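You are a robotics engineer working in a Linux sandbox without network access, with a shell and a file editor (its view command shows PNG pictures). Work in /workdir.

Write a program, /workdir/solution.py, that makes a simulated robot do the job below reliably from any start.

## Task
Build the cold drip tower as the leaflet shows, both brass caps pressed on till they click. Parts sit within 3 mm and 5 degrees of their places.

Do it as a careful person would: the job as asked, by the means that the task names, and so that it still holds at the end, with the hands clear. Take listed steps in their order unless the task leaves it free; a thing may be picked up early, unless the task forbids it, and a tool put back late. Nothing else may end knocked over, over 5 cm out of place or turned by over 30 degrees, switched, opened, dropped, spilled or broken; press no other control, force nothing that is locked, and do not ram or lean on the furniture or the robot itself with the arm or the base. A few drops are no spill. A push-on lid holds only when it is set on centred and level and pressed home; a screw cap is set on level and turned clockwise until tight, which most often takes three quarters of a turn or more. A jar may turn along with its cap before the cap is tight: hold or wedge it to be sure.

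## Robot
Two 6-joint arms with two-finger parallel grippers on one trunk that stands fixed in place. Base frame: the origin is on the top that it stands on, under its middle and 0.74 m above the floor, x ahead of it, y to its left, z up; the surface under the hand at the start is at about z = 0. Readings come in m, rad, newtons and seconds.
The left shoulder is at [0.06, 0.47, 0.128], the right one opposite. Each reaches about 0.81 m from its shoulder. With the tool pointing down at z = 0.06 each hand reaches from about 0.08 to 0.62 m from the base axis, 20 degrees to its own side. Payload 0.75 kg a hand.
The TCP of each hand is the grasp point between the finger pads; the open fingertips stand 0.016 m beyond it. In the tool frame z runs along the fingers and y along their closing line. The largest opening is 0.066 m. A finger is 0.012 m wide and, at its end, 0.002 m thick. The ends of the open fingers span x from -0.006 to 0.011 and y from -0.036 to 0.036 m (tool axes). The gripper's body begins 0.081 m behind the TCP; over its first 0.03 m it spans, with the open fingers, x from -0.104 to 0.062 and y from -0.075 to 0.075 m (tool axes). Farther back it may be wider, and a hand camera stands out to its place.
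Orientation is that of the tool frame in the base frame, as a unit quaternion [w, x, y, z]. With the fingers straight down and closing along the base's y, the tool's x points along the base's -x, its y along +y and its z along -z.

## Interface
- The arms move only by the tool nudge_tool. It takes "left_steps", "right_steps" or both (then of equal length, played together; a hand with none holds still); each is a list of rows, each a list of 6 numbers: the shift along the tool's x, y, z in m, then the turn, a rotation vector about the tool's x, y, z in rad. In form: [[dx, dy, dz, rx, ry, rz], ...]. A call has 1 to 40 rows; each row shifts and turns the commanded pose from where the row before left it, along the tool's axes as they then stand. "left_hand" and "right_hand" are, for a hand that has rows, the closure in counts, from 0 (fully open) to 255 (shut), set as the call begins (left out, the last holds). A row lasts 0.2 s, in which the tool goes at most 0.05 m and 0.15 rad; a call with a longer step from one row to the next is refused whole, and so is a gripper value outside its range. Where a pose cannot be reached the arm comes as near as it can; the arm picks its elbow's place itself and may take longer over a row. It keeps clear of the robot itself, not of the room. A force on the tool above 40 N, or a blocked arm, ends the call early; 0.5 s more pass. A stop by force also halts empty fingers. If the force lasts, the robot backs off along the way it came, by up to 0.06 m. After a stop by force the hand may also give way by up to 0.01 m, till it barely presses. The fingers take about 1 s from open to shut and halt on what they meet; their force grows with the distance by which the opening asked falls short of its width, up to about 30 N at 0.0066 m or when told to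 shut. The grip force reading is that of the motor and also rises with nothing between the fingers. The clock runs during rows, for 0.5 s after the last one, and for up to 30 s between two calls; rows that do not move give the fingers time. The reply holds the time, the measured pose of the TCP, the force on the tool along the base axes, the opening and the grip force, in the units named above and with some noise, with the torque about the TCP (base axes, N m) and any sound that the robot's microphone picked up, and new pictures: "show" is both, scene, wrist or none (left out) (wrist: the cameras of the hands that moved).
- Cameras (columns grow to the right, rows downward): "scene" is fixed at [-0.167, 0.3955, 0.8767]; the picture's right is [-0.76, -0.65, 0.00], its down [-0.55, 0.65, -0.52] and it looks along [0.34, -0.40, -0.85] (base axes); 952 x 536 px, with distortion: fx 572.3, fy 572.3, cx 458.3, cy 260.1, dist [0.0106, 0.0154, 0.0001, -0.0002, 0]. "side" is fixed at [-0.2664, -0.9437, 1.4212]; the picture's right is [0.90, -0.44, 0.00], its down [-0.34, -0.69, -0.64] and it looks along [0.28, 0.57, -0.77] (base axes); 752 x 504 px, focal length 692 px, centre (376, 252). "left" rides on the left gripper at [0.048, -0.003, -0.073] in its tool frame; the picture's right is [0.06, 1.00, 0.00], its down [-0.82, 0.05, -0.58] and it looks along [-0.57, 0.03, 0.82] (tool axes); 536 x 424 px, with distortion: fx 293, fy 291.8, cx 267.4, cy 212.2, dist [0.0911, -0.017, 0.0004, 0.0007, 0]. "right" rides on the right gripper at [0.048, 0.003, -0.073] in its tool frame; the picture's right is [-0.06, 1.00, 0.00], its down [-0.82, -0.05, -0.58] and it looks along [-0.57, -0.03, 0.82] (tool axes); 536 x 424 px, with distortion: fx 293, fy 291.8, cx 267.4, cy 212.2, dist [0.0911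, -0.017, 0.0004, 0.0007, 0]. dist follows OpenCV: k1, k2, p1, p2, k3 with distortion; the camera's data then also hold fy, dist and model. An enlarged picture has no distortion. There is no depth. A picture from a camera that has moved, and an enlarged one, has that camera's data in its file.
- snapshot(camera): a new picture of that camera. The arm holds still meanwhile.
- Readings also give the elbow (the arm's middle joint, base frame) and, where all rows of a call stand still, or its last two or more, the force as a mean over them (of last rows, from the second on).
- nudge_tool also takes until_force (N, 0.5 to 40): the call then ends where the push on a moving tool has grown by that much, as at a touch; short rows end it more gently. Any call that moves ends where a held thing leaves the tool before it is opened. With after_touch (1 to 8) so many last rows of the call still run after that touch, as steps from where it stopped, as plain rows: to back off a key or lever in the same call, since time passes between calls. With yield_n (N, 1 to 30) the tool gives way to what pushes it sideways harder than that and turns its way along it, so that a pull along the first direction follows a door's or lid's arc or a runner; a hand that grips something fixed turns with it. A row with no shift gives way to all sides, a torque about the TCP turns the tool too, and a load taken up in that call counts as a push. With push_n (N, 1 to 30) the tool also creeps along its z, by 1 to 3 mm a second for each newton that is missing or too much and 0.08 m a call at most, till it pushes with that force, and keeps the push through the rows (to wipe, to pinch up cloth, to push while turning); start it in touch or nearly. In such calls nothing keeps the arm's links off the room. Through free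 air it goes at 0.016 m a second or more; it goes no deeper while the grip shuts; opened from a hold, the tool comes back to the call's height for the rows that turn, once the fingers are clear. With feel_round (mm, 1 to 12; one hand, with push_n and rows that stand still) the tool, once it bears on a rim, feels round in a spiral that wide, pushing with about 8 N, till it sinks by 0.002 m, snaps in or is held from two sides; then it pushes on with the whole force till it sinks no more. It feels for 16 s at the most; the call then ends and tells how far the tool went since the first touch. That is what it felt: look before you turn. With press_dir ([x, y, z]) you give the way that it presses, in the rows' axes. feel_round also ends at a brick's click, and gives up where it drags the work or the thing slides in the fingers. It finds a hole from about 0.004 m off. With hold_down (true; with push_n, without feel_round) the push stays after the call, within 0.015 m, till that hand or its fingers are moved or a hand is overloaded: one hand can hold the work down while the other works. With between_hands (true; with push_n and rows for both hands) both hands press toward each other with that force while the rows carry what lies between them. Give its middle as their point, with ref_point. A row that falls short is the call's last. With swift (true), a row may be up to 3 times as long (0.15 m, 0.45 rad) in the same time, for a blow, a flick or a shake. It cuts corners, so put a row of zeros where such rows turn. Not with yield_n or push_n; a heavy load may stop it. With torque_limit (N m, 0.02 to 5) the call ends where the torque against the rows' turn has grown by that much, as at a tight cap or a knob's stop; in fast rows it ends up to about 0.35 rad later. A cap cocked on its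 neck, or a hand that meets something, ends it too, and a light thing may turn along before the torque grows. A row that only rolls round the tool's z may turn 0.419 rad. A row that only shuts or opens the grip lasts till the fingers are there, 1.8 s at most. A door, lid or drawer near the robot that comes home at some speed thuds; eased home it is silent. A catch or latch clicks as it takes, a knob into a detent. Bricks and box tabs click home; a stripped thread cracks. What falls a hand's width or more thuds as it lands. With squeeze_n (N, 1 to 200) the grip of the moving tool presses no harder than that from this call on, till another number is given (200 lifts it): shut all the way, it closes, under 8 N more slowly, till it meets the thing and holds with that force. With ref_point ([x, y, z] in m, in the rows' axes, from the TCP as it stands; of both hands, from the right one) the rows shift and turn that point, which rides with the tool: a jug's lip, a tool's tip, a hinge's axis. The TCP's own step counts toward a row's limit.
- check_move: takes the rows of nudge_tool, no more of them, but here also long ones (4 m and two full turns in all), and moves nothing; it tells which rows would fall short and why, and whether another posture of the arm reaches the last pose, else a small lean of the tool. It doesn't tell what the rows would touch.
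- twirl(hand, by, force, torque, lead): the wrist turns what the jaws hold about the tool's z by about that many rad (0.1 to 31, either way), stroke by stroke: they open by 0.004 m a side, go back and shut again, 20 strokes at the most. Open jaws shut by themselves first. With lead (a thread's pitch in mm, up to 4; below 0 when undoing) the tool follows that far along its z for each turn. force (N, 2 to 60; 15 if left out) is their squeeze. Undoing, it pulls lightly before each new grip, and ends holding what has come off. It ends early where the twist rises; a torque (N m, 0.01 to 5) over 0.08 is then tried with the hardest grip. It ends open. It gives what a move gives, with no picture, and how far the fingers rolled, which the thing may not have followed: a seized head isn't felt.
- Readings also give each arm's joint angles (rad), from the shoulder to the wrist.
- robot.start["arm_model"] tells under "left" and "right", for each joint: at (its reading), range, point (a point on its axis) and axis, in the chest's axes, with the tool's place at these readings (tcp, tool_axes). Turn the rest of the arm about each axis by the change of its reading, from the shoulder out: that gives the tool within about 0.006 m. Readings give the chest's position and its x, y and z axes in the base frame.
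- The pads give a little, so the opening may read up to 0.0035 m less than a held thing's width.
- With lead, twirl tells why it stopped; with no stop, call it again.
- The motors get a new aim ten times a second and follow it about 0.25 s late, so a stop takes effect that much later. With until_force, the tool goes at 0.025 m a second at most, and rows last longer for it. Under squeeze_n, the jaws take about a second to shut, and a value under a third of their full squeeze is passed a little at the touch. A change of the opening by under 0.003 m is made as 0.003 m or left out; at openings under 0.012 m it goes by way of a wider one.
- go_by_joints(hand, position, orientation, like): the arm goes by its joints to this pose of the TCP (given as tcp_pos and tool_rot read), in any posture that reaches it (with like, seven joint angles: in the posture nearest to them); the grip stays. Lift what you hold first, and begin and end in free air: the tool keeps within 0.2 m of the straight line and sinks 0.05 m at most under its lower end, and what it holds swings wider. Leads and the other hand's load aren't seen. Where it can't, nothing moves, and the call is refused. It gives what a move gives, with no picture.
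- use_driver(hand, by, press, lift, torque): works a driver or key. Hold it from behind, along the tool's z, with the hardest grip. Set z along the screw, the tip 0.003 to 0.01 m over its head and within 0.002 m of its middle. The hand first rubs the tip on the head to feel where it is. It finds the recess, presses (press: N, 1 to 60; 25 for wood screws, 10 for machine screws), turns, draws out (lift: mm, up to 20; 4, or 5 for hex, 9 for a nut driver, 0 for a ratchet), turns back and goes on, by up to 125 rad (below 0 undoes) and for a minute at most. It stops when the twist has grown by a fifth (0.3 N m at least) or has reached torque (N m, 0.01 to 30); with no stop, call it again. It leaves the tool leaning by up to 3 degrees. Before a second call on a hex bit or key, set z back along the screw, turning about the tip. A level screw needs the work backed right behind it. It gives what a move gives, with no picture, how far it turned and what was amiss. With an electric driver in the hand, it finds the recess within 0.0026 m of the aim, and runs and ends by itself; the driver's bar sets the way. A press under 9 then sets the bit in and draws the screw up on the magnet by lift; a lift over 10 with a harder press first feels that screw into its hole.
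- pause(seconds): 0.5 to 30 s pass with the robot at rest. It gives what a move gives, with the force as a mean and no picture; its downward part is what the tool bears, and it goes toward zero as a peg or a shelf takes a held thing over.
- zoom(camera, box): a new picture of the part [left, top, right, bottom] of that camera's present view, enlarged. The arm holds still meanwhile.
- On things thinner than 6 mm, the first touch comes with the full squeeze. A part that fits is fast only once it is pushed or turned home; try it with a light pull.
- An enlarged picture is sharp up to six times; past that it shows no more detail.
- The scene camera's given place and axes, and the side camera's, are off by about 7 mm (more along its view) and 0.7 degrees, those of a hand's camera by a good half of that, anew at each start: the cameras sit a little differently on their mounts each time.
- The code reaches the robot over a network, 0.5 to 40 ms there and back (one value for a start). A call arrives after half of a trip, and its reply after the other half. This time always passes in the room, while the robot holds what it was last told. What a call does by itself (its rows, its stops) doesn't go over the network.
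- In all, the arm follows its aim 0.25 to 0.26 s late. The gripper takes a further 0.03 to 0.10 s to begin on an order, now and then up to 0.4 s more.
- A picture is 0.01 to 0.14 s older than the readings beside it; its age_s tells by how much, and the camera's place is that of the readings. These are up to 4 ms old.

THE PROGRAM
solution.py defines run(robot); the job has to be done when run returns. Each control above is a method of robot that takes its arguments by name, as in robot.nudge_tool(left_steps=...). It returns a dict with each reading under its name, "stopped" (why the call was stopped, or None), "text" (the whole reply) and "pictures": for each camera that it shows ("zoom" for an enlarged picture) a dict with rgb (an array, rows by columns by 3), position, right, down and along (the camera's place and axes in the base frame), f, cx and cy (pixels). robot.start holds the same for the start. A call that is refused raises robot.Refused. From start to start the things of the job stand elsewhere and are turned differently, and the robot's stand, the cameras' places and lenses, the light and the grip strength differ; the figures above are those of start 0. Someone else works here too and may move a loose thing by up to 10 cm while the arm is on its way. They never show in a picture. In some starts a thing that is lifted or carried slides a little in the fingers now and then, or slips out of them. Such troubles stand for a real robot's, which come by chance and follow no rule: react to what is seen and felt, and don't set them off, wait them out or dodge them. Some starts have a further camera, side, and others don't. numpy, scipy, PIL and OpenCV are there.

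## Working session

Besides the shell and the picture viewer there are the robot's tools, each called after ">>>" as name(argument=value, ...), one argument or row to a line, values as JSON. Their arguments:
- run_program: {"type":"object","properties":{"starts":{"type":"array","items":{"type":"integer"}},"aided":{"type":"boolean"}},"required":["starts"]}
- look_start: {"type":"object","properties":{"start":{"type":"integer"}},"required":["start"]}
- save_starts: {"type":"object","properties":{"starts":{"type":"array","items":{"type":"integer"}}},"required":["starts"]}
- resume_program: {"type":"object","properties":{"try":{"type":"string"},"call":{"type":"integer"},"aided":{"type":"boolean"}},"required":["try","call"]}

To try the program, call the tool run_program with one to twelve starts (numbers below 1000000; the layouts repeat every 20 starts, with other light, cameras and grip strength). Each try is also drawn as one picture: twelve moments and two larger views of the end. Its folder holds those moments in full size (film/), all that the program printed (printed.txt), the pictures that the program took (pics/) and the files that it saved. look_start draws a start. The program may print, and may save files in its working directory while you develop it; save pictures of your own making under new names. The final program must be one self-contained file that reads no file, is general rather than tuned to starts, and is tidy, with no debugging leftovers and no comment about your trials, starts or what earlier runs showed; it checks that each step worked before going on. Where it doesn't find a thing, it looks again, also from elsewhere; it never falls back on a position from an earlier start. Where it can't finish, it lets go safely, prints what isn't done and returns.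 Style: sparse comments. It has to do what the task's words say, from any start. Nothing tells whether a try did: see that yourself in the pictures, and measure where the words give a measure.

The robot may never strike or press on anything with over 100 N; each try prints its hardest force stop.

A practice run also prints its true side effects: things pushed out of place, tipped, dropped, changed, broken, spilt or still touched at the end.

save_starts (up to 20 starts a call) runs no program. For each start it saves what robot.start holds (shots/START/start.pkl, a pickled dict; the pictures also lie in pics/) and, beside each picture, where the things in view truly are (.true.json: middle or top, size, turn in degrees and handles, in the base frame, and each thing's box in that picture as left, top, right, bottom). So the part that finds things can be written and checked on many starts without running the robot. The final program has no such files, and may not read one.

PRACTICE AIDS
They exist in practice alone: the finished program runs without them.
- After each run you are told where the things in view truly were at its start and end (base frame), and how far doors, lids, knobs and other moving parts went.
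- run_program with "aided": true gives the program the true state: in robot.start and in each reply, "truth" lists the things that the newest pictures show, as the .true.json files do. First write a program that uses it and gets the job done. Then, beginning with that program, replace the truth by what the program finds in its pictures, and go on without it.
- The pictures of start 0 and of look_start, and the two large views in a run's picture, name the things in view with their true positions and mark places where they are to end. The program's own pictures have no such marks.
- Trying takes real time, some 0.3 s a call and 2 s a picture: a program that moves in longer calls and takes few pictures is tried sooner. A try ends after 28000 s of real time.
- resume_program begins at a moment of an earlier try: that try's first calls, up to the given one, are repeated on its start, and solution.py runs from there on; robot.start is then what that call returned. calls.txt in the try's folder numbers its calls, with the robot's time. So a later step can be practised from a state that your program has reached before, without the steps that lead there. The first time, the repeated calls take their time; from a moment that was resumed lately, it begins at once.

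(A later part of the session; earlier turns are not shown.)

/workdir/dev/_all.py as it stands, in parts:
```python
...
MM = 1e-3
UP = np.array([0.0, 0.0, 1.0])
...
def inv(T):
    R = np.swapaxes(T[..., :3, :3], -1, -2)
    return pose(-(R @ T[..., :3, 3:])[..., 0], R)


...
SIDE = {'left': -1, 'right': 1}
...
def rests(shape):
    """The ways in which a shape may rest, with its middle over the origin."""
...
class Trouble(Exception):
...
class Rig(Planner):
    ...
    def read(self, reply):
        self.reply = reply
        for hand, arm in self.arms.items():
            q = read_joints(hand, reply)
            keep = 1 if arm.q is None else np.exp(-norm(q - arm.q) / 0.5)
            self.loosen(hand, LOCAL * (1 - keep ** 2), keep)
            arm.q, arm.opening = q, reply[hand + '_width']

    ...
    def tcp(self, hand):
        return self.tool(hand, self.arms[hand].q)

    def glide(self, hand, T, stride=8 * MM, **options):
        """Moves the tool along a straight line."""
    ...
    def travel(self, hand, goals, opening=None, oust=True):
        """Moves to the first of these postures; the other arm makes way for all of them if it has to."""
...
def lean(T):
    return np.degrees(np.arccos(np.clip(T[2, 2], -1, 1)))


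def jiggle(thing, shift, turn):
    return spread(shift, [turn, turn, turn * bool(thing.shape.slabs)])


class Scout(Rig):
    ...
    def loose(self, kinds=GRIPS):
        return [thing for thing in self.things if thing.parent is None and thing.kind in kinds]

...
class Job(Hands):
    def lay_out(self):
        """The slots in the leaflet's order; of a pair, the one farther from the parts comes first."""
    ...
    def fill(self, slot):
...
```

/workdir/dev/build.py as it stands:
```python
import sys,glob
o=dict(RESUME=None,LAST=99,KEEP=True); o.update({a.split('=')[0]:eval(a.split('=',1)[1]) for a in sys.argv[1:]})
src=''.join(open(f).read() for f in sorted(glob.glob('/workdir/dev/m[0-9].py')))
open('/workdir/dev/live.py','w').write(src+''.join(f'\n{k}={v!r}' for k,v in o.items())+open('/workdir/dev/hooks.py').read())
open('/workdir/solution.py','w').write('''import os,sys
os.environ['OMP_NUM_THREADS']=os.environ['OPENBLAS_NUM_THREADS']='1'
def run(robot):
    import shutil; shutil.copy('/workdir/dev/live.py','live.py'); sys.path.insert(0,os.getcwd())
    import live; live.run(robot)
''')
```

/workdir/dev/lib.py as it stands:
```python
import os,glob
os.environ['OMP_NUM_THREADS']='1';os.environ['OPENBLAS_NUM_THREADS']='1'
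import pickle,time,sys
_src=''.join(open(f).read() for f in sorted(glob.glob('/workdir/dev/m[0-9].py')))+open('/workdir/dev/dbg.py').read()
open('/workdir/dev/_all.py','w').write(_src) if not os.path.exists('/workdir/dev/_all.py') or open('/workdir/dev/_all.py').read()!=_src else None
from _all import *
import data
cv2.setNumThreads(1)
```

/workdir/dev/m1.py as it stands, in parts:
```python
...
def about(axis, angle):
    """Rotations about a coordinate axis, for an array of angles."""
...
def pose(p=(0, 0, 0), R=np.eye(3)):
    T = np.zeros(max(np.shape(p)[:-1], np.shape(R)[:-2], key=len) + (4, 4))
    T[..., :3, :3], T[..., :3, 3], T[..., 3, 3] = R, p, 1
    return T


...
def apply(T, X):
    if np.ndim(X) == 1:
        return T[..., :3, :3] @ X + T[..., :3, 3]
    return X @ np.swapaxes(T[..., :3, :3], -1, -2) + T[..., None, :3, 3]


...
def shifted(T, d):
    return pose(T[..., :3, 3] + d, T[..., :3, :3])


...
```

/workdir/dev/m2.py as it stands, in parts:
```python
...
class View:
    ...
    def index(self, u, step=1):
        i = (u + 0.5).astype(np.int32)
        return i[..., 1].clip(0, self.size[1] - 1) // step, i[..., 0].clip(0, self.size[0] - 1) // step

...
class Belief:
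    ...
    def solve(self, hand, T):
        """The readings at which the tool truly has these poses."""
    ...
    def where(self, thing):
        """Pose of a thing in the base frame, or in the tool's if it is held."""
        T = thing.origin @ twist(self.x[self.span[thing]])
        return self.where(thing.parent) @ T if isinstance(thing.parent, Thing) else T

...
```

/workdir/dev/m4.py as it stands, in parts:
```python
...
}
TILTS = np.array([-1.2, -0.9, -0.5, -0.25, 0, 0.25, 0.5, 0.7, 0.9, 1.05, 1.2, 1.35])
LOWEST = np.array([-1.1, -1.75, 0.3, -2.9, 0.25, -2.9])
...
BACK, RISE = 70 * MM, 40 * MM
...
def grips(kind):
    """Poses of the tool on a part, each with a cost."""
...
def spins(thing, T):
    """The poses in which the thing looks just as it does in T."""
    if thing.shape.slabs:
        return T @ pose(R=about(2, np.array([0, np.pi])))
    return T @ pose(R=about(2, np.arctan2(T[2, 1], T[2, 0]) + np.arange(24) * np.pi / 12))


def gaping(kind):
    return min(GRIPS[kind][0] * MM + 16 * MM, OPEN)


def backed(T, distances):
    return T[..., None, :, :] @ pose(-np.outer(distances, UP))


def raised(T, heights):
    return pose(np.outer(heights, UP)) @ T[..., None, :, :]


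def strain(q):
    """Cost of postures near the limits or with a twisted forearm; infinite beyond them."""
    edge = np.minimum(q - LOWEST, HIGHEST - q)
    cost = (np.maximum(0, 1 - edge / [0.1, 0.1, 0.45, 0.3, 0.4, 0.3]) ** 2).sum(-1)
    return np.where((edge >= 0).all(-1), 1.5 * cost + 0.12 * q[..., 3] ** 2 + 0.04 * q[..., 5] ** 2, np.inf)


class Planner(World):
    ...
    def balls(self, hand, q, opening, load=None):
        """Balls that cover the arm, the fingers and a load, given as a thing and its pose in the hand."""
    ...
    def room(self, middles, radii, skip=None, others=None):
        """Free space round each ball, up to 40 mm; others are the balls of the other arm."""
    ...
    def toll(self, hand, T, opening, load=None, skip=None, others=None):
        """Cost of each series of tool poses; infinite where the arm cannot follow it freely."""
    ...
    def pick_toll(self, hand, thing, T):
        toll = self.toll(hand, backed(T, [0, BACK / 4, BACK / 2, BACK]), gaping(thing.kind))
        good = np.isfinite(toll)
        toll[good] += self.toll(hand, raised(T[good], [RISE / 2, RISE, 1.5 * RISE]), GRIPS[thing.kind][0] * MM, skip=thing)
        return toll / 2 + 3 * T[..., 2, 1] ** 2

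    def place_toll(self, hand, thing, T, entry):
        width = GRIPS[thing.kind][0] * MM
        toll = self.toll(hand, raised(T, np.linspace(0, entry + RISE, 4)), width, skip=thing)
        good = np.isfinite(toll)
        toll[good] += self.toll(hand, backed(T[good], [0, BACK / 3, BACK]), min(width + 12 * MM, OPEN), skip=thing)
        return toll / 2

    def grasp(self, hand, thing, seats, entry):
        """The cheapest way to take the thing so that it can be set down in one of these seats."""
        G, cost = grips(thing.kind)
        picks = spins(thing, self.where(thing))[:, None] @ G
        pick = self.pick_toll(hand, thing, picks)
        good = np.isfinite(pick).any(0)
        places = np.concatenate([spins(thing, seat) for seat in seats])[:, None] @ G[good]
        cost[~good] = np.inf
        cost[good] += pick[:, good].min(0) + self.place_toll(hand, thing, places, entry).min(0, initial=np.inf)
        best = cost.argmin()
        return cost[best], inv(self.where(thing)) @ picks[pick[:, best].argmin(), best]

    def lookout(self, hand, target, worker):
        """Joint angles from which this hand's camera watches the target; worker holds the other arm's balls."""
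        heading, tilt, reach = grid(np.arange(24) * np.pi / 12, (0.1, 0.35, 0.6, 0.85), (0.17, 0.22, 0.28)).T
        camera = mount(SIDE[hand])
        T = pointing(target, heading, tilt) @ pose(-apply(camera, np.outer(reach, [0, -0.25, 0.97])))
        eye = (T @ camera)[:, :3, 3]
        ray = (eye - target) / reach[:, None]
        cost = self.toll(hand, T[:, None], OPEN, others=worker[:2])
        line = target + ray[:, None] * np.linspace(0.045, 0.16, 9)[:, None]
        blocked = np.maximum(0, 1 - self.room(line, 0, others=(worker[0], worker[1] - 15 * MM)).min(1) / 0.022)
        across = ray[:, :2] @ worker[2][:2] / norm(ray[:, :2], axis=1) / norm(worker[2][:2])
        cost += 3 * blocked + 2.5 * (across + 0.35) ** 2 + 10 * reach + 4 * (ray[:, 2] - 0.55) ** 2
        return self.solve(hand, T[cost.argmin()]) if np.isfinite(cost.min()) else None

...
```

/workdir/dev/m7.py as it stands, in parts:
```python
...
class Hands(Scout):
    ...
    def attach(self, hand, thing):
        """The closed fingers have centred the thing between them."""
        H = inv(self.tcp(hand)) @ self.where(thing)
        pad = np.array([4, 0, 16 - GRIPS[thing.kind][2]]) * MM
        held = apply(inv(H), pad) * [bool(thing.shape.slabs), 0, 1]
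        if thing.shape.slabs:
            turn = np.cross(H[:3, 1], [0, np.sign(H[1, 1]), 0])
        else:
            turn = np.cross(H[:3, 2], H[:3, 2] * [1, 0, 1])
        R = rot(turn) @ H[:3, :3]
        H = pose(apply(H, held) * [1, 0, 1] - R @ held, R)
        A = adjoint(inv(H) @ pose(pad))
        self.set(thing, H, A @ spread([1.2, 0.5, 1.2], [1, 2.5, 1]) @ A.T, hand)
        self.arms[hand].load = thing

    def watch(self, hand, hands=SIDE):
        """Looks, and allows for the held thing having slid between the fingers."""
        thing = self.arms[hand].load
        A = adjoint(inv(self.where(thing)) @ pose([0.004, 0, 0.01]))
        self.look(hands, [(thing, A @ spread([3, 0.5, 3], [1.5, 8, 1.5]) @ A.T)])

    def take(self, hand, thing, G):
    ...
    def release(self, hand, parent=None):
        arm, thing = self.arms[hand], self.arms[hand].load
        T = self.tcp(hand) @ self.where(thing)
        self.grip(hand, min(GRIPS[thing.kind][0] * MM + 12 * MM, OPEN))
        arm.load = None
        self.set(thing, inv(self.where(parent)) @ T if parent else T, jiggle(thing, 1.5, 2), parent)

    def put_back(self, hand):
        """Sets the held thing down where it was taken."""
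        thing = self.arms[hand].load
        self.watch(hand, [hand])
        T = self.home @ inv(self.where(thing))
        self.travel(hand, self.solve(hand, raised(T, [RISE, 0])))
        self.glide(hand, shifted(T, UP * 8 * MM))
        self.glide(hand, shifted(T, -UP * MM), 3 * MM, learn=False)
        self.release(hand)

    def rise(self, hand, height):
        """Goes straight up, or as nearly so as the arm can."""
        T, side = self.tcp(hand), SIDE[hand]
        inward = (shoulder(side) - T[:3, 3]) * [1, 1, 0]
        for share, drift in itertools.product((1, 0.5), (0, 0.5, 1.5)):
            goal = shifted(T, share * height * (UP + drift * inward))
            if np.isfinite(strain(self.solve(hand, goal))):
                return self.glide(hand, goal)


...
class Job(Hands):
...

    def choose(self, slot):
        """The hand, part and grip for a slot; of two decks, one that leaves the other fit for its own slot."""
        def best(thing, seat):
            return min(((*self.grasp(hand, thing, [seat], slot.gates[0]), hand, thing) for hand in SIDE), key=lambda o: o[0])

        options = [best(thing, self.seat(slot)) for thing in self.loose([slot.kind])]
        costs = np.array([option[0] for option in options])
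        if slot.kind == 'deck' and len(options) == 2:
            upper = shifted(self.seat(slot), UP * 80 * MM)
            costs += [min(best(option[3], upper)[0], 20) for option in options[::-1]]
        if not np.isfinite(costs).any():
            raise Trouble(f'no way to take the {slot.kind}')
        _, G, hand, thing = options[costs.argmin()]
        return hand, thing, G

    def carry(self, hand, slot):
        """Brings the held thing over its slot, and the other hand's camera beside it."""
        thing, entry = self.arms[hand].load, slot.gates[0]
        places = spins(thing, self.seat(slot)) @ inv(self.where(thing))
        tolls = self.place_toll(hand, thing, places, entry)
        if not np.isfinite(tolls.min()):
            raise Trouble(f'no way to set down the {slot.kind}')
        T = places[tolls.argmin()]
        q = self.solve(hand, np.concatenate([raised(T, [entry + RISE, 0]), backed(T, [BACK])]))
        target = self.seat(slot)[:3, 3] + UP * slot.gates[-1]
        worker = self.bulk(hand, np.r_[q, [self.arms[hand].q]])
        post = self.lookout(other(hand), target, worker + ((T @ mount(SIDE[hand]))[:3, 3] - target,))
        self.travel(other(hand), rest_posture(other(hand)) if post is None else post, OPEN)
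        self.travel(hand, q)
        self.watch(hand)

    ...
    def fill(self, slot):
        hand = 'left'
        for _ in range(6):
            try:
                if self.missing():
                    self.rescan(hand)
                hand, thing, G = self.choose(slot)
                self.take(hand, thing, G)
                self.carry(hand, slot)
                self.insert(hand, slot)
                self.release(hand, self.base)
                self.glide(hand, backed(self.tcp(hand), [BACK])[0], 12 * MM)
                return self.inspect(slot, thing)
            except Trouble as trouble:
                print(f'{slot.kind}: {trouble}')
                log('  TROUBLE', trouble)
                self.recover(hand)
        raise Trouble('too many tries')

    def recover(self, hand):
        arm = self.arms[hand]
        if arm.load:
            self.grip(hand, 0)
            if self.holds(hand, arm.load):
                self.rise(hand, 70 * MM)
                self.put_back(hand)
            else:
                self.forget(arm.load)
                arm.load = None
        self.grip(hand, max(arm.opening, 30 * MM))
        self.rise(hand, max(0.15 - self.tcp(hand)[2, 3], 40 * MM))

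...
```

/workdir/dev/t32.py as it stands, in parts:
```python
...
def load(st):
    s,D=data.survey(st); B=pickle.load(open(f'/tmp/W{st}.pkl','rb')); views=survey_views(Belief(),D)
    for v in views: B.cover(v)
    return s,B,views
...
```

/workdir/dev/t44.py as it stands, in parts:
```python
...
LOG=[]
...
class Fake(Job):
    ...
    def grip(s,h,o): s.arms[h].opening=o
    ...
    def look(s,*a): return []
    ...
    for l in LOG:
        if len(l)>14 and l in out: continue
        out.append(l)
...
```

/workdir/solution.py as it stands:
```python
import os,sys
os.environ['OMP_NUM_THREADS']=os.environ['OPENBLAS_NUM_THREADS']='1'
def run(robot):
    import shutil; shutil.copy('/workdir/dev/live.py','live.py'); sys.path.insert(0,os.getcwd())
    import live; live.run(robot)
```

```bash
cd /workdir/dev; python3 - <<'E'
s=open('m4.py').read()
old=s[s.index("    def grasp(self"):s.index("    def lookout(")]
new='''    def grasp(self, thing, start, end, entry=0):
        """The cheapest way to take the thing in one pose and set it down in another: cost, hand and grip."""
        G, extra = grips(thing.kind)
        picks, options = spins(thing, start)[:, None] @ G, []
        for hand in SIDE:
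            pick = self.pick_toll(hand, thing, picks)
            cost = extra + pick.min(0)
            good = np.isfinite(cost)
            cost[good] += self.place_toll(hand, thing, spins(thing, end)[:, None] @ G[good], entry).min(0)
            best = cost.argmin()
            options.append((cost[best], hand, inv(start) @ picks[pick[:, best].argmin(), best]))
        return min(options, key=lambda option: option[0])

    def stopover(self, thing, seat, entry):
        """A free place from which the thing can go to its seat, after the way to put it there."""
        ways = [T for T in rests(thing.shape) if abs(T[2, 2] - 0.5 * (thing.kind != 'needle')) < 0.6]
        options = []
        for _ in range(1500):
            level, T = self.rng.choice([0, 10 * MM]), ways[self.rng.integers(len(ways)) * self.rng.integers(2)]
            T = shifted(T, [self.rng.uniform(0.12, 0.42), self.rng.normal(0, 0.15), level - 5 * MM])
            skin = apply(T, thing.shape.skin)
            if (self.room(skin + UP * 25 * MM, 0, thing).min() > 20 * MM
                    and self.room(skin * [1, 1, 0] + UP * (level + 2 * MM), 0, thing).max() < 3 * MM):
                cost, hand, G = self.grasp(thing, self.where(thing), T)
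                cost += self.grasp(thing, T, seat, entry)[0] if np.isfinite(cost) else 0
                options.append((cost + 1 - T[2, 2], hand, G, T))
            if len(options) > 120 or np.isfinite([option[0] for option in options]).sum() > 5:
                break
        return min(options, key=lambda option: option[0], default=(np.inf,))

'''
s=s.replace(old,new)
s=s.replace("toll = self.toll(hand, backed(T, [0, BACK / 4, BACK / 2, BACK]), gaping(thing.kind))","toll = self.toll(hand, backed(T, [0, BACK / 4, BACK / 2, BACK]), gaping(thing.kind), skip=thing)")
open('m4.py','w').write(s)

s=open('m7.py').read()
s=s.replace("""            turn = np.cross(H[:3, 2], H[:3, 2] * [1, 0, 1])
""","""            turn = np.cross(H[:3, 2], H[:3, 2] * [1, 0, 1])
            H = H @ pose(R=about(2, np.arctan2(-H[1, 0], H[1, 1])))
""")
old=s[s.index("    def put_back("):s.index("    def rise(")]
new='''    def posture(self, hand, goal, entry):
        """The best pose of the tool for setting the held thing down there, and the postures to and from it."""
        thing = self.arms[hand].load
        places = spins(thing, goal) @ inv(self.where(thing))
        tolls = self.place_toll(hand, thing, places, entry)
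        if not np.isfinite(tolls.min()):
            raise Trouble(f'no way to set down the {thing.kind}')
        T = places[tolls.argmin()]
        return T, self.solve(hand, np.concatenate([raised(T, [entry + RISE, 0]), backed(T, [BACK])]))

    def set_down(self, hand, goal):
        thing = self.arms[hand].load
        self.watch(hand, [hand])
        T, q = self.posture(hand, shifted(goal, UP * 2 * MM), 0)
        goal = T @ self.where(thing)
        self.travel(hand, q)
        self.watch(hand, [hand])
        for height, learn in ((8 * MM, True), (-3 * MM, False)):
            self.glide(hand, shifted(goal, UP * height) @ inv(self.where(thing)), 5 * MM, learn=learn)
        self.release(hand)
        self.look([hand], [(thing, jiggle(thing, 3, 4))])

'''
s=s.replace(old,new)
s=s.replace("""jiggle(thing, 1.5, 2), parent)
""","""jiggle(thing, 1.5, 2), parent)
        self.glide(hand, backed(self.tcp(hand), [BACK])[0], 12 * MM)
""")
s=s.replace("""                self.glide(hand, backed(self.tcp(hand), [BACK])[0], 12 * MM)
                return self.inspect""","""                return self.inspect""")
old=s[s.index("    def choose("):s.index("        target = self.seat(slot)")]
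new='''    def choose(self, slot):
        """The part for a slot, the hand and grip, and a stopover if there is no direct way."""
        parts, seat, entry = self.loose([slot.kind]), self.seat(slot), slot.gates[0]
        if not parts:
            raise Trouble('it is not seen')
        options = [(*self.grasp(part, self.where(part), seat, entry), None) for part in parts]
        costs = np.array([option[0] for option in options])
        if slot.kind == 'deck' and len(parts) == 2:
            upper = shifted(seat, UP * 80 * MM)
            costs += [min(self.grasp(part, self.where(part), upper, entry)[0], 20) for part in parts[::-1]]
        if not np.isfinite(costs).any():
            options = [self.stopover(part, seat, entry) for part in parts]
            costs = np.array([option[0] for option in options])
        if not np.isfinite(costs).any():
            raise Trouble('there is no way to take it')
        return parts[costs.argmin()], *options[costs.argmin()][1:]

    def carry(self, hand, slot):
        """Brings the held thing over its slot, and the other hand's camera beside it."""
        T, q = self.posture(hand, self.seat(slot), slot.gates[0])
'''
s=s.replace(old,new)
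s=s.replace("""                hand, thing, G = self.choose(slot)
                self.take(hand, thing, G)
""","""                thing, hand, G, stopover = self.choose(slot)
                self.take(hand, thing, G)
                if stopover is not None:
                    self.set_down(hand, stopover)
                    continue
""").replace("for _ in range(6):\n            try","for _ in range(8):\n            try").replace("self.put_back(hand)","self.set_down(hand, self.home)")
open('m7.py','w').write(s)
s=open('t44.py').read()
s=s.replace("    def lookout(","    def set_down(s,h,T): LOG.append(f'>{(T[:2,3]*1e3).round()}{lean(T):.0f}'.replace(' ','').replace('.',',')); Job.set_down(s,h,T)\n    def lookout(").replace("len(l)>14","len(l)>18")
open('t44.py','w').write(s)
E
(python3 t44.py 20 21 22 > /tmp/a.txt 2>&1 & python3 t44.py 26 36 33 > /tmp/b.txt 2>&1; wait); cat /tmp/a.txt /tmp/b.txt
```

```text
20 caraL0.5 whitL0.5 darkL0.2 darkL0.7 deckR0.3 chamL0.5 plunR0.7 !obs blacL0.5 paleR0.3 paleR0.5 deckL0.3 >[256,62,]0 deckR0.0 capR0.5 capR0.7 glasR0.3 needR0.5 blueR0.5 1465 22
21 caraL0.3 whitL0.5 darkL0.5 darkL0.5 deckL0.5 chamL0.2 plunL0.5 blacL0.5 paleR0.5 paleR0.3 deckR0.2 capR0.5 <cap: there is no way to take it> <FAILED too many tries> 976 303
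22 caraL0.3 whitR0.5 !obs darkL0.5 darkL0.5 deckL0.2 chamL0.9 plunL0.5 blacL0.5 paleR0.5 paleR0.3 deckR0.5 capR0.5 capL1.4 glasR0.3 needR0.5 blueR0.5 1366 15
26 caraL0.5 whitR0.5 !obs darkL0.5 darkL0.5 deckR-0.2 chamL0.5 plunR0.7 blacL0.5 paleR0.3 paleR0.3 deckL0.3 >[320,56,]0 deckR0.3 !obs capR0.3 capR0.9 glasR0.3 needR0.5 blueR0.5 1440 36
36 caraL0.2 whitR0.5 darkL0.5 darkL0.5 deckR0.3 chamL0.5 plunL0.5 blacL0.5 paleR0.3 paleR0.3 deckL0.3 >[299,59,]0 deckR0.3 capR0.5 capL0.5 glasL0.9 needR0.5 blueR0.5 1418 24
33 caraL0.3 whitL0.3 darkL0.3 darkL0.5 deckR0.3 chamL0.3 plunL0.2 blacL0.5 paleR0.5 paleR0.5 deckL0.2 capR0.5 capL1.4 glasR0.5 needR0.7 blueR0.5 1372 18
```

```bash
cd /workdir/dev; python3 - <<'E'
s=open('m4.py').read()
s=s.replace("TILTS = np.array([-1.2, -0.9, -0.5, -0.25, 0, 0.25, 0.5, 0.7, 0.9, 1.05, 1.2, 1.35])","TILTS = np.array([-1.9, -1.6, -1.3, -0.9, -0.5, -0.25, 0, 0.25, 0.5, 0.7, 0.9, 1.05, 1.2, 1.35, 1.6, 1.9])")
open('m4.py','w').write(s)
E
cat > t46.py <<'E'
from t44 import *
for st in [int(x) for x in sys.argv[1:]]:
    J=Fake(pickle.load(open(f'/tmp/W{st}.pkl','rb'))); J.slots=J.lay_out(); Tb=J.where(J.base)
    print(st,'base',Tb[:3,3]*1e3,np.degrees(np.arctan2(Tb[1,0],Tb[0,0])).round(),'leaflet',J.where(J.things[3])[:3,3]*1e3)
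    for slot in J.slots[:12]: J.fill(slot)
    th=J.loose(['cap'])[0]; G,c=grips('cap'); T=J.where(th); print(T[:3,3]*1e3,T[:3,2])
    P=spins(th,T)[:,None]@G
    for h in SIDE:
        print(h,J.pick_toll(h,th,P).min(0),'\n  ik',strain(J.solve(h,P)).min(0))
        for g in range(len(G)):
            for k in (0,12):
                q=J.solve(h,P[k,g])
                if np.isfinite(strain(q)) and P[k,g,2,2]<-0.5:
                    m,r=J.balls(h,q,0.036); d=J.room(m,r,th); i=d.argmin(); print('   ',TILTS[g],k,'ball',i-len(d),m[i]*1e3,(d[i]*1e3).round(1))
E
python3 t46.py 21
```

```text
21 base [245.72 -10.82  -0.  ] 31.0 leaflet [566.11 -23.93 133.87]
[397.93 105.75   9.45] [-0.05 -1.   -0.01]
left [0.6  0.6   inf  inf  inf  inf  inf  inf  inf  inf  inf  inf  inf  inf 0.37 0.41] 
  ik [0.18 0.21 0.27 1.32  inf  inf  inf  inf  inf  inf 0.32 0.08 0.04 0.03 0.02 0.05]
    -1.9 0 ball -101 [373.4  110.43  12.24] 1.4
    -1.6 0 ball -111 [377.85 102.89   3.35] 3.3
    -1.3 0 ball -69 [417.09  91.28   1.39] 1.4
    1.2 12 ball -24 [338.54  43.23 102.68] -7.1
    1.35 12 ball -24 [339.35  58.57 110.18] 1.5
    1.6 12 ball -69 [377.85 102.89   3.35] 3.3
    1.9 12 ball -59 [373.31 108.66  12.79] 3.0
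right [inf inf inf inf inf inf inf inf inf inf inf inf inf inf inf inf] 
  ik [ inf  inf 0.03 0.07 0.29 0.47 0.62 0.5  0.34 0.27 0.22 0.24 0.29 1.51  inf  inf]
    -0.9 0 ball -20 [338.43  41.11 101.39] -8.1
    0.7 12 ball -14 [389.77 -48.18  14.11] -18.9
    0.9 12 ball -19 [338.14  35.61  96.97] -9.9
    1.05 12 ball -24 [337.8   29.28  93.15] -10.8
    1.2 12 ball -24 [338.54  43.23 102.68] -7.1
```

```bash
cd /workdir/dev; sed -i 's/(0.1, 0.35, 0.6, 0.85), (0.17, 0.22, 0.28))/(0.1, 0.35, 0.6, 0.85), (0.17, 0.22, 0.28, 0.35))/' m4.py; (python3 t44.py 20 21 22 23 24 25 26 27 28 29 > /tmp/a.txt 2>&1 & python3 t44.py 30 31 32 33 34 35 36 37 38 39 > /tmp/b.txt 2>&1; wait); cat /tmp/a.txt /tmp/b.txt | sed 's/\(cara\|whit\|dark\|pale\|blac\|plun\|blue\|need\)[LR]0\.[2357] //g'; python3 build.py KEEP=True
```

```text
20 deckR0.3 chamL0.5 deckL0.3 >[281,50,]0 deckR0.3 capR0.5 capR0.7 glasR0.3 1501 28
21 deckL0.5 chamL0.2 deckR0.2 capR0.5 capL1.6 >[230,244,]90 capL0.9 glasR0.5 1373 30
22 deckL0.2 chamL0.9 deckR0.5 capR0.5 capL1.4 glasR0.3 1406 15
23 deckR0.5 chamL0.9 deckL0.5 capL0.5 capR0.5 glasR0.5 1365 18
24 deckR0.5 chamL0.9 deckL0.3 capL0.5 capR0.5 glasR0.5 1331 17
25 deckR0.2 chamL0.9 deckL0.5 capL0.5 capR0.5 glasR0.5 1348 19
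26 deckR-0.2 chamL0.5 deckL0.3 >[287,57,]0 deckR0.3 capR0.3 capR0.9 glasR0.3 1506 35
27 deckR0.7 chamL0.3 deckL0.5 capL0.5 capR0.5 glasR0.5 1229 20
28 deckR0.5 chamL0.9 deckL0.3 capL0.5 capR0.5 glasR0.5 1292 19
29 deckL0.5 chamL0.9 deckR0.3 capR0.3 capL0.5 glasR0.3 1282 18
30 deckR0.7 chamL0.3 deckL0.5 capL0.5 capR0.5 glasR0.5 1238 17
31 deckL0.5 chamL0.3 deckR0.5 capR0.5 capL1.4 glasR0.5 1198 15
32 deckR0.3 chamL0.9 deckL0.5 capR0.5 capL0.3 glasR1.0 1365 20
33 deckR0.3 chamL0.3 deckL0.2 capR0.5 capL1.4 glasR0.5 1372 19
34 deckL0.2 chamL0.9 deckR0.5 capL0.2 capR0.3 glasR0.5 1339 17
35 deckL0.5 chamL0.5 deckR0.5 capR0.5 capL0.5 glasR0.5 1216 18
36 deckR0.3 chamL0.5 deckL0.3 >[299,59,]0 deckR0.3 capR0.5 capL0.5 glasL0.9 1418 24
37 deckR0.7 chamL0.2 deckL0.5 capL0.5 capR0.9 glasR0.5 1292 18
38 deckL0.2 chamL0.3 deckR0.3 capL0.5 capR0.5 glasL1.0 1289 21
39 deckL0.3 chamL0.3 deckR0.5 capR0.5 capL0.7 glasR0.5 1247 20
```

>>> run_program(
  starts=[40,41,42,46,52,53,57,58],
)

```text
start 40: the program ran to its end; ended at 767 s after 480 calls; force stops 0; side effects: none; picture: runs/014_start40/film.png
truly, at the start (base frame, m): drip tower base middle [0.186, -0.062, 0.017], turned -9.0 degrees; long dark post middle [0.318, 0.33, 0.064], turned -90.0 degrees; short pale post middle [0.318, -0.31, 0.057], turned -90.0 degrees; wooden deck middle [0.386, 0.265, 0.015], turned -90.0 degrees; long dark post middle [0.318, 0.27, 0.064], turned -90.0 degrees; short pale post middle [0.318, -0.37, 0.057], turned -90.0 degrees; wooden deck middle [0.384, -0.233, 0.015], turned 88.0 degrees; glass carafe middle [0.327, 0.099, 0.037], turned 5.0 degrees; white carafe lid middle [0.176, 0.228, 0.017], turned 79.0 degrees; amber coffee chamber middle [0.212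, 0.351, 0.037], turned 123.0 degrees; filter plunger middle [0.244, 0.196, 0.037], turned -97.0 degrees; black chamber lid middle [0.124, 0.298, 0.007], turned -166.0 degrees; blue water glass middle [0.218, -0.22, 0.04], turned -90.0 degrees; drip needle middle [0.291, -0.225, 0.051], turned -32.0 degrees; blue lid middle [0.241, -0.34, 0.017], turned -90.0 degrees; brass cap middle [0.399, 0.105, 0.011], turned 115.0 degrees
truly, at the end (base frame, m): drip tower base middle [0.186, -0.062, 0.017], turned -9.0 degrees; long dark post middle [0.257, -0.073, 0.074], turned -147.0 degrees; short pale post middle [0.114, -0.05, 0.161], turned 32.0 degrees; wooden deck middle [0.186, -0.062, 0.189], turned 171.0 degrees; long dark post middle [0.114, -0.051, 0.074], turned 118.0 degrees; short pale post middle [0.257, -0.074, 0.161], turned -66.0 degrees; wooden deck middle [0.186, -0.062, 0.109], turned 171.0 degrees; glass carafe middle [0.187, -0.062, 0.044], turned -33.0 degrees; white carafe lid middle [0.187, -0.063, 0.075], turned 85.0 degrees; amber coffee chamber middle [0.185, -0.063, 0.129], turned -46.0 degrees; filter plunger middle [0.186, -0.063, 0.145], turned -105.0 degrees; black chamber lid middle [0.186, -0.063, 0.157], turned -103.0 degrees; blue water glass middle [0.186, -0.062, 0.212], turned -59.0 degrees; drip needle middle [0.185, -0.062, 0.219], turned 19.0 degrees; blue lid middle [0.186, -0.062, 0.243], turned 47.0 degrees; brass cap middle [0.114, -0.05, 0.205], turned 139.0 degrees
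deck: the deck is not where it was

start 41: the program ran to its end; ended at 804 s after 511 calls; force stops 0; side effects: none; picture: runs/014_start41/film.png
truly, at the start (base frame, m): drip tower base middle [0.245, -0.008, 0.017], turned -149.0 degrees; long dark post middle [0.368, 0.33, 0.064], turned -90.0 degrees; short pale post middle [0.368, -0.31, 0.057], turned -90.0 degrees; wooden deck middle [0.436, 0.265, 0.015], turned -90.0 degrees; long dark post middle [0.368, 0.27, 0.064], turned -90.0 degrees; short pale post middle [0.368, -0.37, 0.057], turned -90.0 degrees; wooden deck middle [0.469, -0.4, 0.014], turned 115.0 degrees; glass carafe middle [0.363, 0.17, 0.04], turned -90.0 degrees; white carafe lid middle [0.147, 0.3, 0.007], turned -120.0 degrees; amber coffee chamber middle [0.288, 0.36, 0.037], turned -81.0 degrees; filter plunger middle [0.293, 0.245, 0.037], turned -90.0 degrees; black chamber lid middle [0.272, 0.18, 0.017], turned 151.0 degrees; blue water glass middle [0.268, -0.22, 0.04], turned -90.0 degrees; drip needle middle [0.353, -0.413, 0.041], turned -75.0 degrees; blue lid middle [0.285, -0.391, 0.017], turned 138.0 degrees; brass cap middle [0.397, 0.098, 0.01], turned -3.0 degrees
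truly, at the end (base frame, m): drip tower base middle [0.245, -0.008, 0.017], turned -149.0 degrees; long dark post middle [0.184, -0.046, 0.074], turned -169.0 degrees; short pale post middle [0.307, 0.03, 0.161], turned -24.0 degrees; wooden deck middle [0.245, -0.008, 0.109], turned -148.0 degrees; long dark post middle [0.307, 0.03, 0.074], turned -124.0 degrees; short pale post middle [0.184, -0.045, 0.161], turned -4.0 degrees; wooden deck middle [0.245, -0.007, 0.189], turned -149.0 degrees; glass carafe middle [0.245, -0.007, 0.044], turned -128.0 degrees; white carafe lid middle [0.246, -0.007, 0.075], turned -26.0 degrees; amber coffee chamber middle [0.244, -0.008, 0.129], turned -134.0 degrees; filter plunger middle [0.243, -0.009, 0.145], turned -89.0 degrees; black chamber lid middle [0.243, -0.009, 0.157], turned 172.0 degrees; blue water glass middle [0.245, -0.007, 0.212], turned -102.0 degrees; drip needle middle [0.245, -0.007, 0.219], turned -34.0 degrees; blue lid middle [0.245, -0.007, 0.243], turned 104.0 degrees; brass cap middle [0.184, -0.045, 0.205], turned -146.0 degrees
cap: the move was cut short: stopped in row 12 (left hand): the held thing left the tool; the commanded pose is now the measured one
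glass: the move was cut short: stopped in row 6 (right hand): the held thing left the tool; the commanded pose is now the measured one

start 42: the program ran to its end; ended at 658 s after 420 calls; force stops 0; side effects: none; picture: runs/014_start42/film.png
truly, at the start (base frame, m): drip tower base middle [0.234, -0.057, 0.017], turned 147.0 degrees; long dark post middle [0.368, 0.28, 0.064], turned -90.0 degrees; short pale post middle [0.368, -0.36, 0.057], turned -90.0 degrees; wooden deck middle [0.436, 0.215, 0.015], turned -90.0 degrees; long dark post middle [0.368, 0.22, 0.064], turned -90.0 degrees; short pale post middle [0.368, -0.42, 0.057], turned -90.0 degrees; wooden deck middle [0.436, -0.355, 0.015], turned -90.0 degrees; glass carafe middle [0.363, 0.12, 0.04], turned -90.0 degrees; white carafe lid middle [0.229, 0.103, 0.017], turned 13.0 degrees; amber coffee chamber middle [0.257, 0.371, 0.024], turned -4.0 degrees; filter plunger middle [0.293, 0.195, 0.037], turned -90.0 degrees; black chamber lid middle [0.144, 0.214, 0.007], turned 154.0 degrees; blue water glass middle [0.147, -0.211, 0.03], turned -31.0 degrees; drip needle middle [0.384, -0.21, 0.051], turned -134.0 degrees; blue lid middle [0.302, -0.444, 0.017], turned 1.0 degrees; brass cap middle [0.381, 0.04, 0.01], turned 7.0 degrees
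truly, at the end (base frame, m): drip tower base middle [0.234, -0.057, 0.017], turned 147.0 degrees; long dark post middle [0.295, -0.096, 0.074], turned -148.0 degrees; short pale post middle [0.173, -0.018, 0.161], turned 27.0 degrees; wooden deck middle [0.234, -0.058, 0.109], turned -33.0 degrees; long dark post middle [0.173, -0.018, 0.074], turned 171.0 degrees; short pale post middle [0.295, -0.097, 0.161], turned -40.0 degrees; wooden deck middle [0.234, -0.057, 0.189], turned -33.0 degrees; glass carafe middle [0.234, -0.057, 0.044], turned -133.0 degrees; white carafe lid middle [0.234, -0.057, 0.075], turned 3.0 degrees; amber coffee chamber middle [0.235, -0.058, 0.129], turned 156.0 degrees; filter plunger middle [0.235, -0.059, 0.145], turned -156.0 degrees; black chamber lid middle [0.234, -0.058, 0.157], turned -135.0 degrees; blue water glass middle [0.235, -0.057, 0.212], turned -49.0 degrees; drip needle middle [0.234, -0.056, 0.219], turned -116.0 degrees; blue lid middle [0.234, -0.057, 0.243], turned 133.0 degrees; brass cap middle [0.295, -0.097, 0.205], turned 23.0 degrees

start 46: the program ran to its end; ended at 768 s after 485 calls; force stops 0; side effects: none; picture: runs/014_start46/film.png
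truly, at the start (base frame, m): drip tower base middle [0.256, -0.118, 0.017], turned -169.0 degrees; long dark post middle [0.368, 0.23, 0.064], turned -90.0 degrees; short pale post middle [0.368, -0.41, 0.057], turned -90.0 degrees; wooden deck middle [0.436, 0.165, 0.015], turned -90.0 degrees; long dark post middle [0.368, 0.17, 0.064], turned -90.0 degrees; short pale post middle [0.368, -0.47, 0.057], turned -90.0 degrees; wooden deck middle [0.436, -0.405, 0.015], turned -90.0 degrees; glass carafe middle [0.363, 0.07, 0.04], turned -90.0 degrees; white carafe lid middle [0.279, 0.065, 0.017], turned -45.0 degrees; amber coffee chamber middle [0.302, 0.257, 0.037], turned 23.0 degrees; filter plunger middle [0.304, 0.157, 0.037], turned 34.0 degrees; black chamber lid middle [0.182, 0.229, 0.009], turned 30.0 degrees; blue water glass middle [0.156, -0.241, 0.03], turned 61.0 degrees; drip needle middle [0.331, -0.373, 0.051], turned -93.0 degrees; blue lid middle [0.271, -0.408, 0.017], turned 83.0 degrees; brass cap middle [0.45, -0.003, 0.01], turned -4.0 degrees
truly, at the end (base frame, m): drip tower base middle [0.256, -0.118, 0.017], turned -169.0 degrees; long dark post middle [0.185, -0.131, 0.074], turned -145.0 degrees; short pale post middle [0.185, -0.13, 0.161], turned -13.0 degrees; wooden deck middle [0.256, -0.116, 0.189], turned 11.0 degrees; long dark post middle [0.327, -0.104, 0.074], turned -137.0 degrees; short pale post middle [0.327, -0.104, 0.161], turned -47.0 degrees; wooden deck middle [0.256, -0.117, 0.109], turned 10.0 degrees; glass carafe middle [0.256, -0.117, 0.044], turned -164.0 degrees; white carafe lid middle [0.256, -0.116, 0.075], turned -39.0 degrees; amber coffee chamber middle [0.256, -0.117, 0.129], turned -75.0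 degrees; filter plunger middle [0.255, -0.117, 0.145], turned 22.0 degrees; black chamber lid middle [0.256, -0.116, 0.157], turned 128.0 degrees; blue water glass middle [0.256, -0.118, 0.212], turned -1.0 degrees; drip needle middle [0.256, -0.118, 0.219], turned -65.0 degrees; blue lid middle [0.256, -0.117, 0.243], turned 36.0 degrees; brass cap middle [0.185, -0.13, 0.205], turned 124.0 degrees
dark post: the dark post does not go in

start 52: the program ran to its end; ended at 666 s after 432 calls; force stops 0; side effects: none; picture: runs/014_start52/film.png
truly, at the start (base frame, m): drip tower base middle [0.285, 0.033, 0.017], turned -93.0 degrees; long dark post middle [0.368, 0.38, 0.064], turned -90.0 degrees; short pale post middle [0.368, -0.26, 0.057], turned -90.0 degrees; wooden deck middle [0.436, 0.315, 0.015], turned -90.0 degrees; long dark post middle [0.368, 0.32, 0.064], turned -90.0 degrees; short pale post middle [0.368, -0.32, 0.057], turned -90.0 degrees; wooden deck middle [0.436, -0.255, 0.015], turned -90.0 degrees; glass carafe middle [0.363, 0.22, 0.04], turned -90.0 degrees; white carafe lid middle [0.215, 0.269, 0.017], turned -179.0 degrees; amber coffee chamber middle [0.266, 0.475, 0.024], turned -180.0 degrees; filter plunger middle [0.294, 0.179, 0.037], turned 102.0 degrees; black chamber lid middle [0.233, 0.335, 0.017], turned -90.0 degrees; blue water glass middle [0.162, -0.026, 0.03], turned 179.0 degrees; drip needle middle [0.36, -0.166, 0.051], turned -171.0 degrees; blue lid middle [0.304, -0.361, 0.015], turned -149.0 degrees; brass cap middle [0.289, 0.232, 0.021], turned 169.0 degrees
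truly, at the end (base frame, m): drip tower base middle [0.285, 0.033, 0.017], turned -93.0 degrees; long dark post middle [0.281, -0.039, 0.074], turned -146.0 degrees; short pale post middle [0.281, -0.038, 0.161], turned -54.0 degrees; wooden deck middle [0.285, 0.034, 0.189], turned -93.0 degrees; long dark post middle [0.288, 0.105, 0.074], turned -125.0 degrees; short pale post middle [0.289, 0.105, 0.161], turned -82.0 degrees; wooden deck middle [0.286, 0.033, 0.109], turned 87.0 degrees; glass carafe middle [0.285, 0.032, 0.044], turned -120.0 degrees; white carafe lid middle [0.285, 0.032, 0.075], turned -147.0 degrees; amber coffee chamber middle [0.286, 0.033, 0.129], turned 29.0 degrees; filter plunger middle [0.286, 0.033, 0.145], turned 54.0 degrees; black chamber lid middle [0.285, 0.033, 0.157], turned -13.0 degrees; blue water glass middle [0.285, 0.034, 0.212], turned 156.0 degrees; drip needle middle [0.285, 0.034, 0.219], turned 167.0 degrees; blue lid middle [0.286, 0.034, 0.243], turned 16.0 degrees; brass cap middle [0.289, 0.105, 0.205], turned 152.0 degrees

start 53: the program ran to its end; ended at 656 s after 435 calls; force stops 0; side effects: none; picture: runs/014_start53/film.png
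truly, at the start (base frame, m): drip tower base middle [0.26, 0.032, 0.017], turned -5.0 degrees; long dark post middle [0.368, 0.33, 0.064], turned -90.0 degrees; short pale post middle [0.368, -0.31, 0.057], turned -90.0 degrees; wooden deck middle [0.448, 0.341, 0.015], turned -91.0 degrees; long dark post middle [0.368, 0.27, 0.064], turned -90.0 degrees; short pale post middle [0.368, -0.37, 0.057], turned -90.0 degrees; wooden deck middle [0.442, -0.39, 0.015], turned 104.0 degrees; glass carafe middle [0.416, 0.189, 0.04], turned -13.0 degrees; white carafe lid middle [0.248, 0.139, 0.017], turned -59.0 degrees; amber coffee chamber middle [0.213, 0.335, 0.037], turned 55.0 degrees; filter plunger middle [0.293, 0.245, 0.037], turned -90.0 degrees; black chamber lid middle [0.139, 0.257, 0.007], turned 57.0 degrees; blue water glass middle [0.209, -0.088, 0.03], turned 124.0 degrees; drip needle middle [0.332, -0.185, 0.051], turned 91.0 degrees; blue lid middle [0.279, -0.37, 0.017], turned -104.0 degrees; brass cap middle [0.402, 0.09, 0.01], turned -127.0 degrees
truly, at the end (base frame, m): drip tower base middle [0.26, 0.032, 0.017], turned -5.0 degrees; long dark post middle [0.332, 0.025, 0.074], turned -128.0 degrees; short pale post middle [0.188, 0.038, 0.161], turned 32.0 degrees; wooden deck middle [0.26, 0.031, 0.189], turned -5.0 degrees; long dark post middle [0.189, 0.038, 0.074], turned -176.0 degrees; short pale post middle [0.333, 0.025, 0.161], turned -24.0 degrees; wooden deck middle [0.26, 0.032, 0.109], turned -5.0 degrees; glass carafe middle [0.26, 0.031, 0.044], turned -44.0 degrees; white carafe lid middle [0.26, 0.031, 0.075], turned -61.0 degrees; amber coffee chamber middle [0.26, 0.032, 0.129], turned 106.0 degrees; filter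 plunger middle [0.26, 0.032, 0.145], turned -102.0 degrees; black chamber lid middle [0.26, 0.032, 0.157], turned 146.0 degrees; blue water glass middle [0.26, 0.032, 0.212], turned 82.0 degrees; drip needle middle [0.26, 0.031, 0.219], turned 153.0 degrees; blue lid middle [0.26, 0.031, 0.243], turned 25.0 degrees; brass cap middle [0.188, 0.038, 0.205], turned 93.0 degrees

start 57: the program ran to its end; ended at 247 s after 158 calls; force stops 0; side effects: drip deck1 is still touched; picture: runs/014_start57/film.png
truly, at the start (base frame, m): drip tower base middle [0.304, -0.001, 0.017], turned -31.0 degrees; long dark post middle [0.368, 0.33, 0.064], turned -90.0 degrees; short pale post middle [0.368, -0.31, 0.057], turned -90.0 degrees; wooden deck middle [0.436, 0.265, 0.015], turned -90.0 degrees; long dark post middle [0.368, 0.27, 0.064], turned -90.0 degrees; short pale post middle [0.368, -0.37, 0.057], turned -90.0 degrees; wooden deck middle [0.436, -0.305, 0.015], turned -90.0 degrees; glass carafe middle [0.363, 0.17, 0.04], turned -90.0 degrees; white carafe lid middle [0.282, 0.167, 0.017], turned -92.0 degrees; amber coffee chamber middle [0.293, 0.325, 0.037], turned -90.0 degrees; filter plunger middle [0.293, 0.245, 0.037], turned -90.0 degrees; black chamber lid middle [0.178, 0.217, 0.007], turned -95.0 degrees; blue water glass middle [0.158, -0.157, 0.03], turned 66.0 degrees; drip needle middle [0.329, -0.205, 0.051], turned 126.0 degrees; blue lid middle [0.268, -0.33, 0.017], turned -90.0 degrees; brass cap middle [0.447, 0.117, 0.021], turned 103.0 degrees
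truly, at the end (base frame, m): drip tower base middle [0.304, -0.001, 0.017], turned -31.0 degrees; long dark post middle [0.243, 0.037, 0.074], turned -139.0 degrees; short pale post middle [0.368, -0.31, 0.057], turned -90.0 degrees; wooden deck middle [0.436, 0.265, 0.015], turned -90.0 degrees; long dark post middle [0.366, -0.039, 0.074], turned -137.0 degrees; short pale post middle [0.368, -0.37, 0.057], turned -90.0 degrees; wooden deck middle [0.325, -0.013, 0.191], turned 148.0 degrees; glass carafe middle [0.304, -0.002, 0.044], turned -111.0 degrees; white carafe lid middle [0.305, -0.002, 0.075], turned -96.0 degrees; amber coffee chamber middle [0.293, 0.325, 0.037], turned -90.0 degrees; filter plunger middle [0.293, 0.245, 0.037], turned -90.0 degrees; black chamber lid middle [0.178, 0.217, 0.007], turned -95.0 degrees; blue water glass middle [0.158, -0.157, 0.03], turned 66.0 degrees; drip needle middle [0.329, -0.205, 0.051], turned 126.0 degrees; blue lid middle [0.268, -0.33, 0.017], turned -90.0 degrees; brass cap middle [0.447, 0.117, 0.021], turned 103.0 degrees
deck: the deck does not go in
in set_down
    T, q = self.posture(hand, shifted(goal, UP * 2 * MM), 0)
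           ~~~~~~~~~~~~^^^^^^^^^^^^^^^^^^^^^^^^^^^^^^^^^^^^^
  File "/workdir/runs/014_start57/live.py", line 1455, in posture
    raise Trouble(f'no way to set down the {thing.kind}')
live.Trouble: no way to set down the deck

start 58: the program ran to its end; ended at 631 s after 429 calls; force stops 0; side effects: none; picture: runs/014_start58/film.png
truly, at the start (base frame, m): drip tower base middle [0.296, 0.0, 0.017], turned 6.0 degrees; long dark post middle [0.368, 0.38, 0.064], turned -90.0 degrees; short pale post middle [0.369, -0.25, 0.057], turned -89.0 degrees; wooden deck middle [0.436, 0.315, 0.015], turned -90.0 degrees; long dark post middle [0.368, 0.32, 0.064], turned -90.0 degrees; short pale post middle [0.37, -0.31, 0.057], turned -89.0 degrees; wooden deck middle [0.479, -0.325, 0.014], turned -123.0 degrees; glass carafe middle [0.363, 0.22, 0.04], turned -90.0 degrees; white carafe lid middle [0.269, 0.179, 0.017], turned -53.0 degrees; amber coffee chamber middle [0.293, 0.375, 0.037], turned -90.0 degrees; filter plunger middle [0.293, 0.295, 0.037], turned -90.0 degrees; black chamber lid middle [0.182, 0.347, 0.009], turned 55.0 degrees; blue water glass middle [0.136, 0.021, 0.03], turned -161.0 degrees; drip needle middle [0.327, -0.137, 0.051], turned 114.0 degrees; blue lid middle [0.294, -0.343, 0.017], turned -133.0 degrees; brass cap middle [0.423, 0.167, 0.021], turned 90.0 degrees
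truly, at the end (base frame, m): drip tower base middle [0.296, 0.0, 0.017], turned 6.0 degrees; long dark post middle [0.367, 0.008, 0.074], turned -131.0 degrees; short pale post middle [0.223, -0.008, 0.161], turned -32.0 degrees; wooden deck middle [0.296, -0.001, 0.109], turned 6.0 degrees; long dark post middle [0.224, -0.008, 0.074], turned -166.0 degrees; short pale post middle [0.368, 0.007, 0.161], turned -84.0 degrees; wooden deck middle [0.295, -0.001, 0.189], turned -174.0 degrees; glass carafe middle [0.296, 0.0, 0.044], turned -113.0 degrees; white carafe lid middle [0.296, 0.0, 0.075], turned -91.0 degrees; amber coffee chamber middle [0.295, -0.001, 0.129], turned -129.0 degrees; filter plunger middle [0.294, -0.001, 0.145], turned -125.0 degrees; black chamber lid middle [0.295, -0.001, 0.157], turned 163.0 degrees; blue water glass middle [0.295, -0.002, 0.212], turned -139.0 degrees; drip needle middle [0.295, -0.002, 0.219], turned 100.0 degrees; blue lid middle [0.295, -0.002, 0.243], turned -31.0 degrees; brass cap middle [0.368, 0.007, 0.205], turned 25.0 degrees
```

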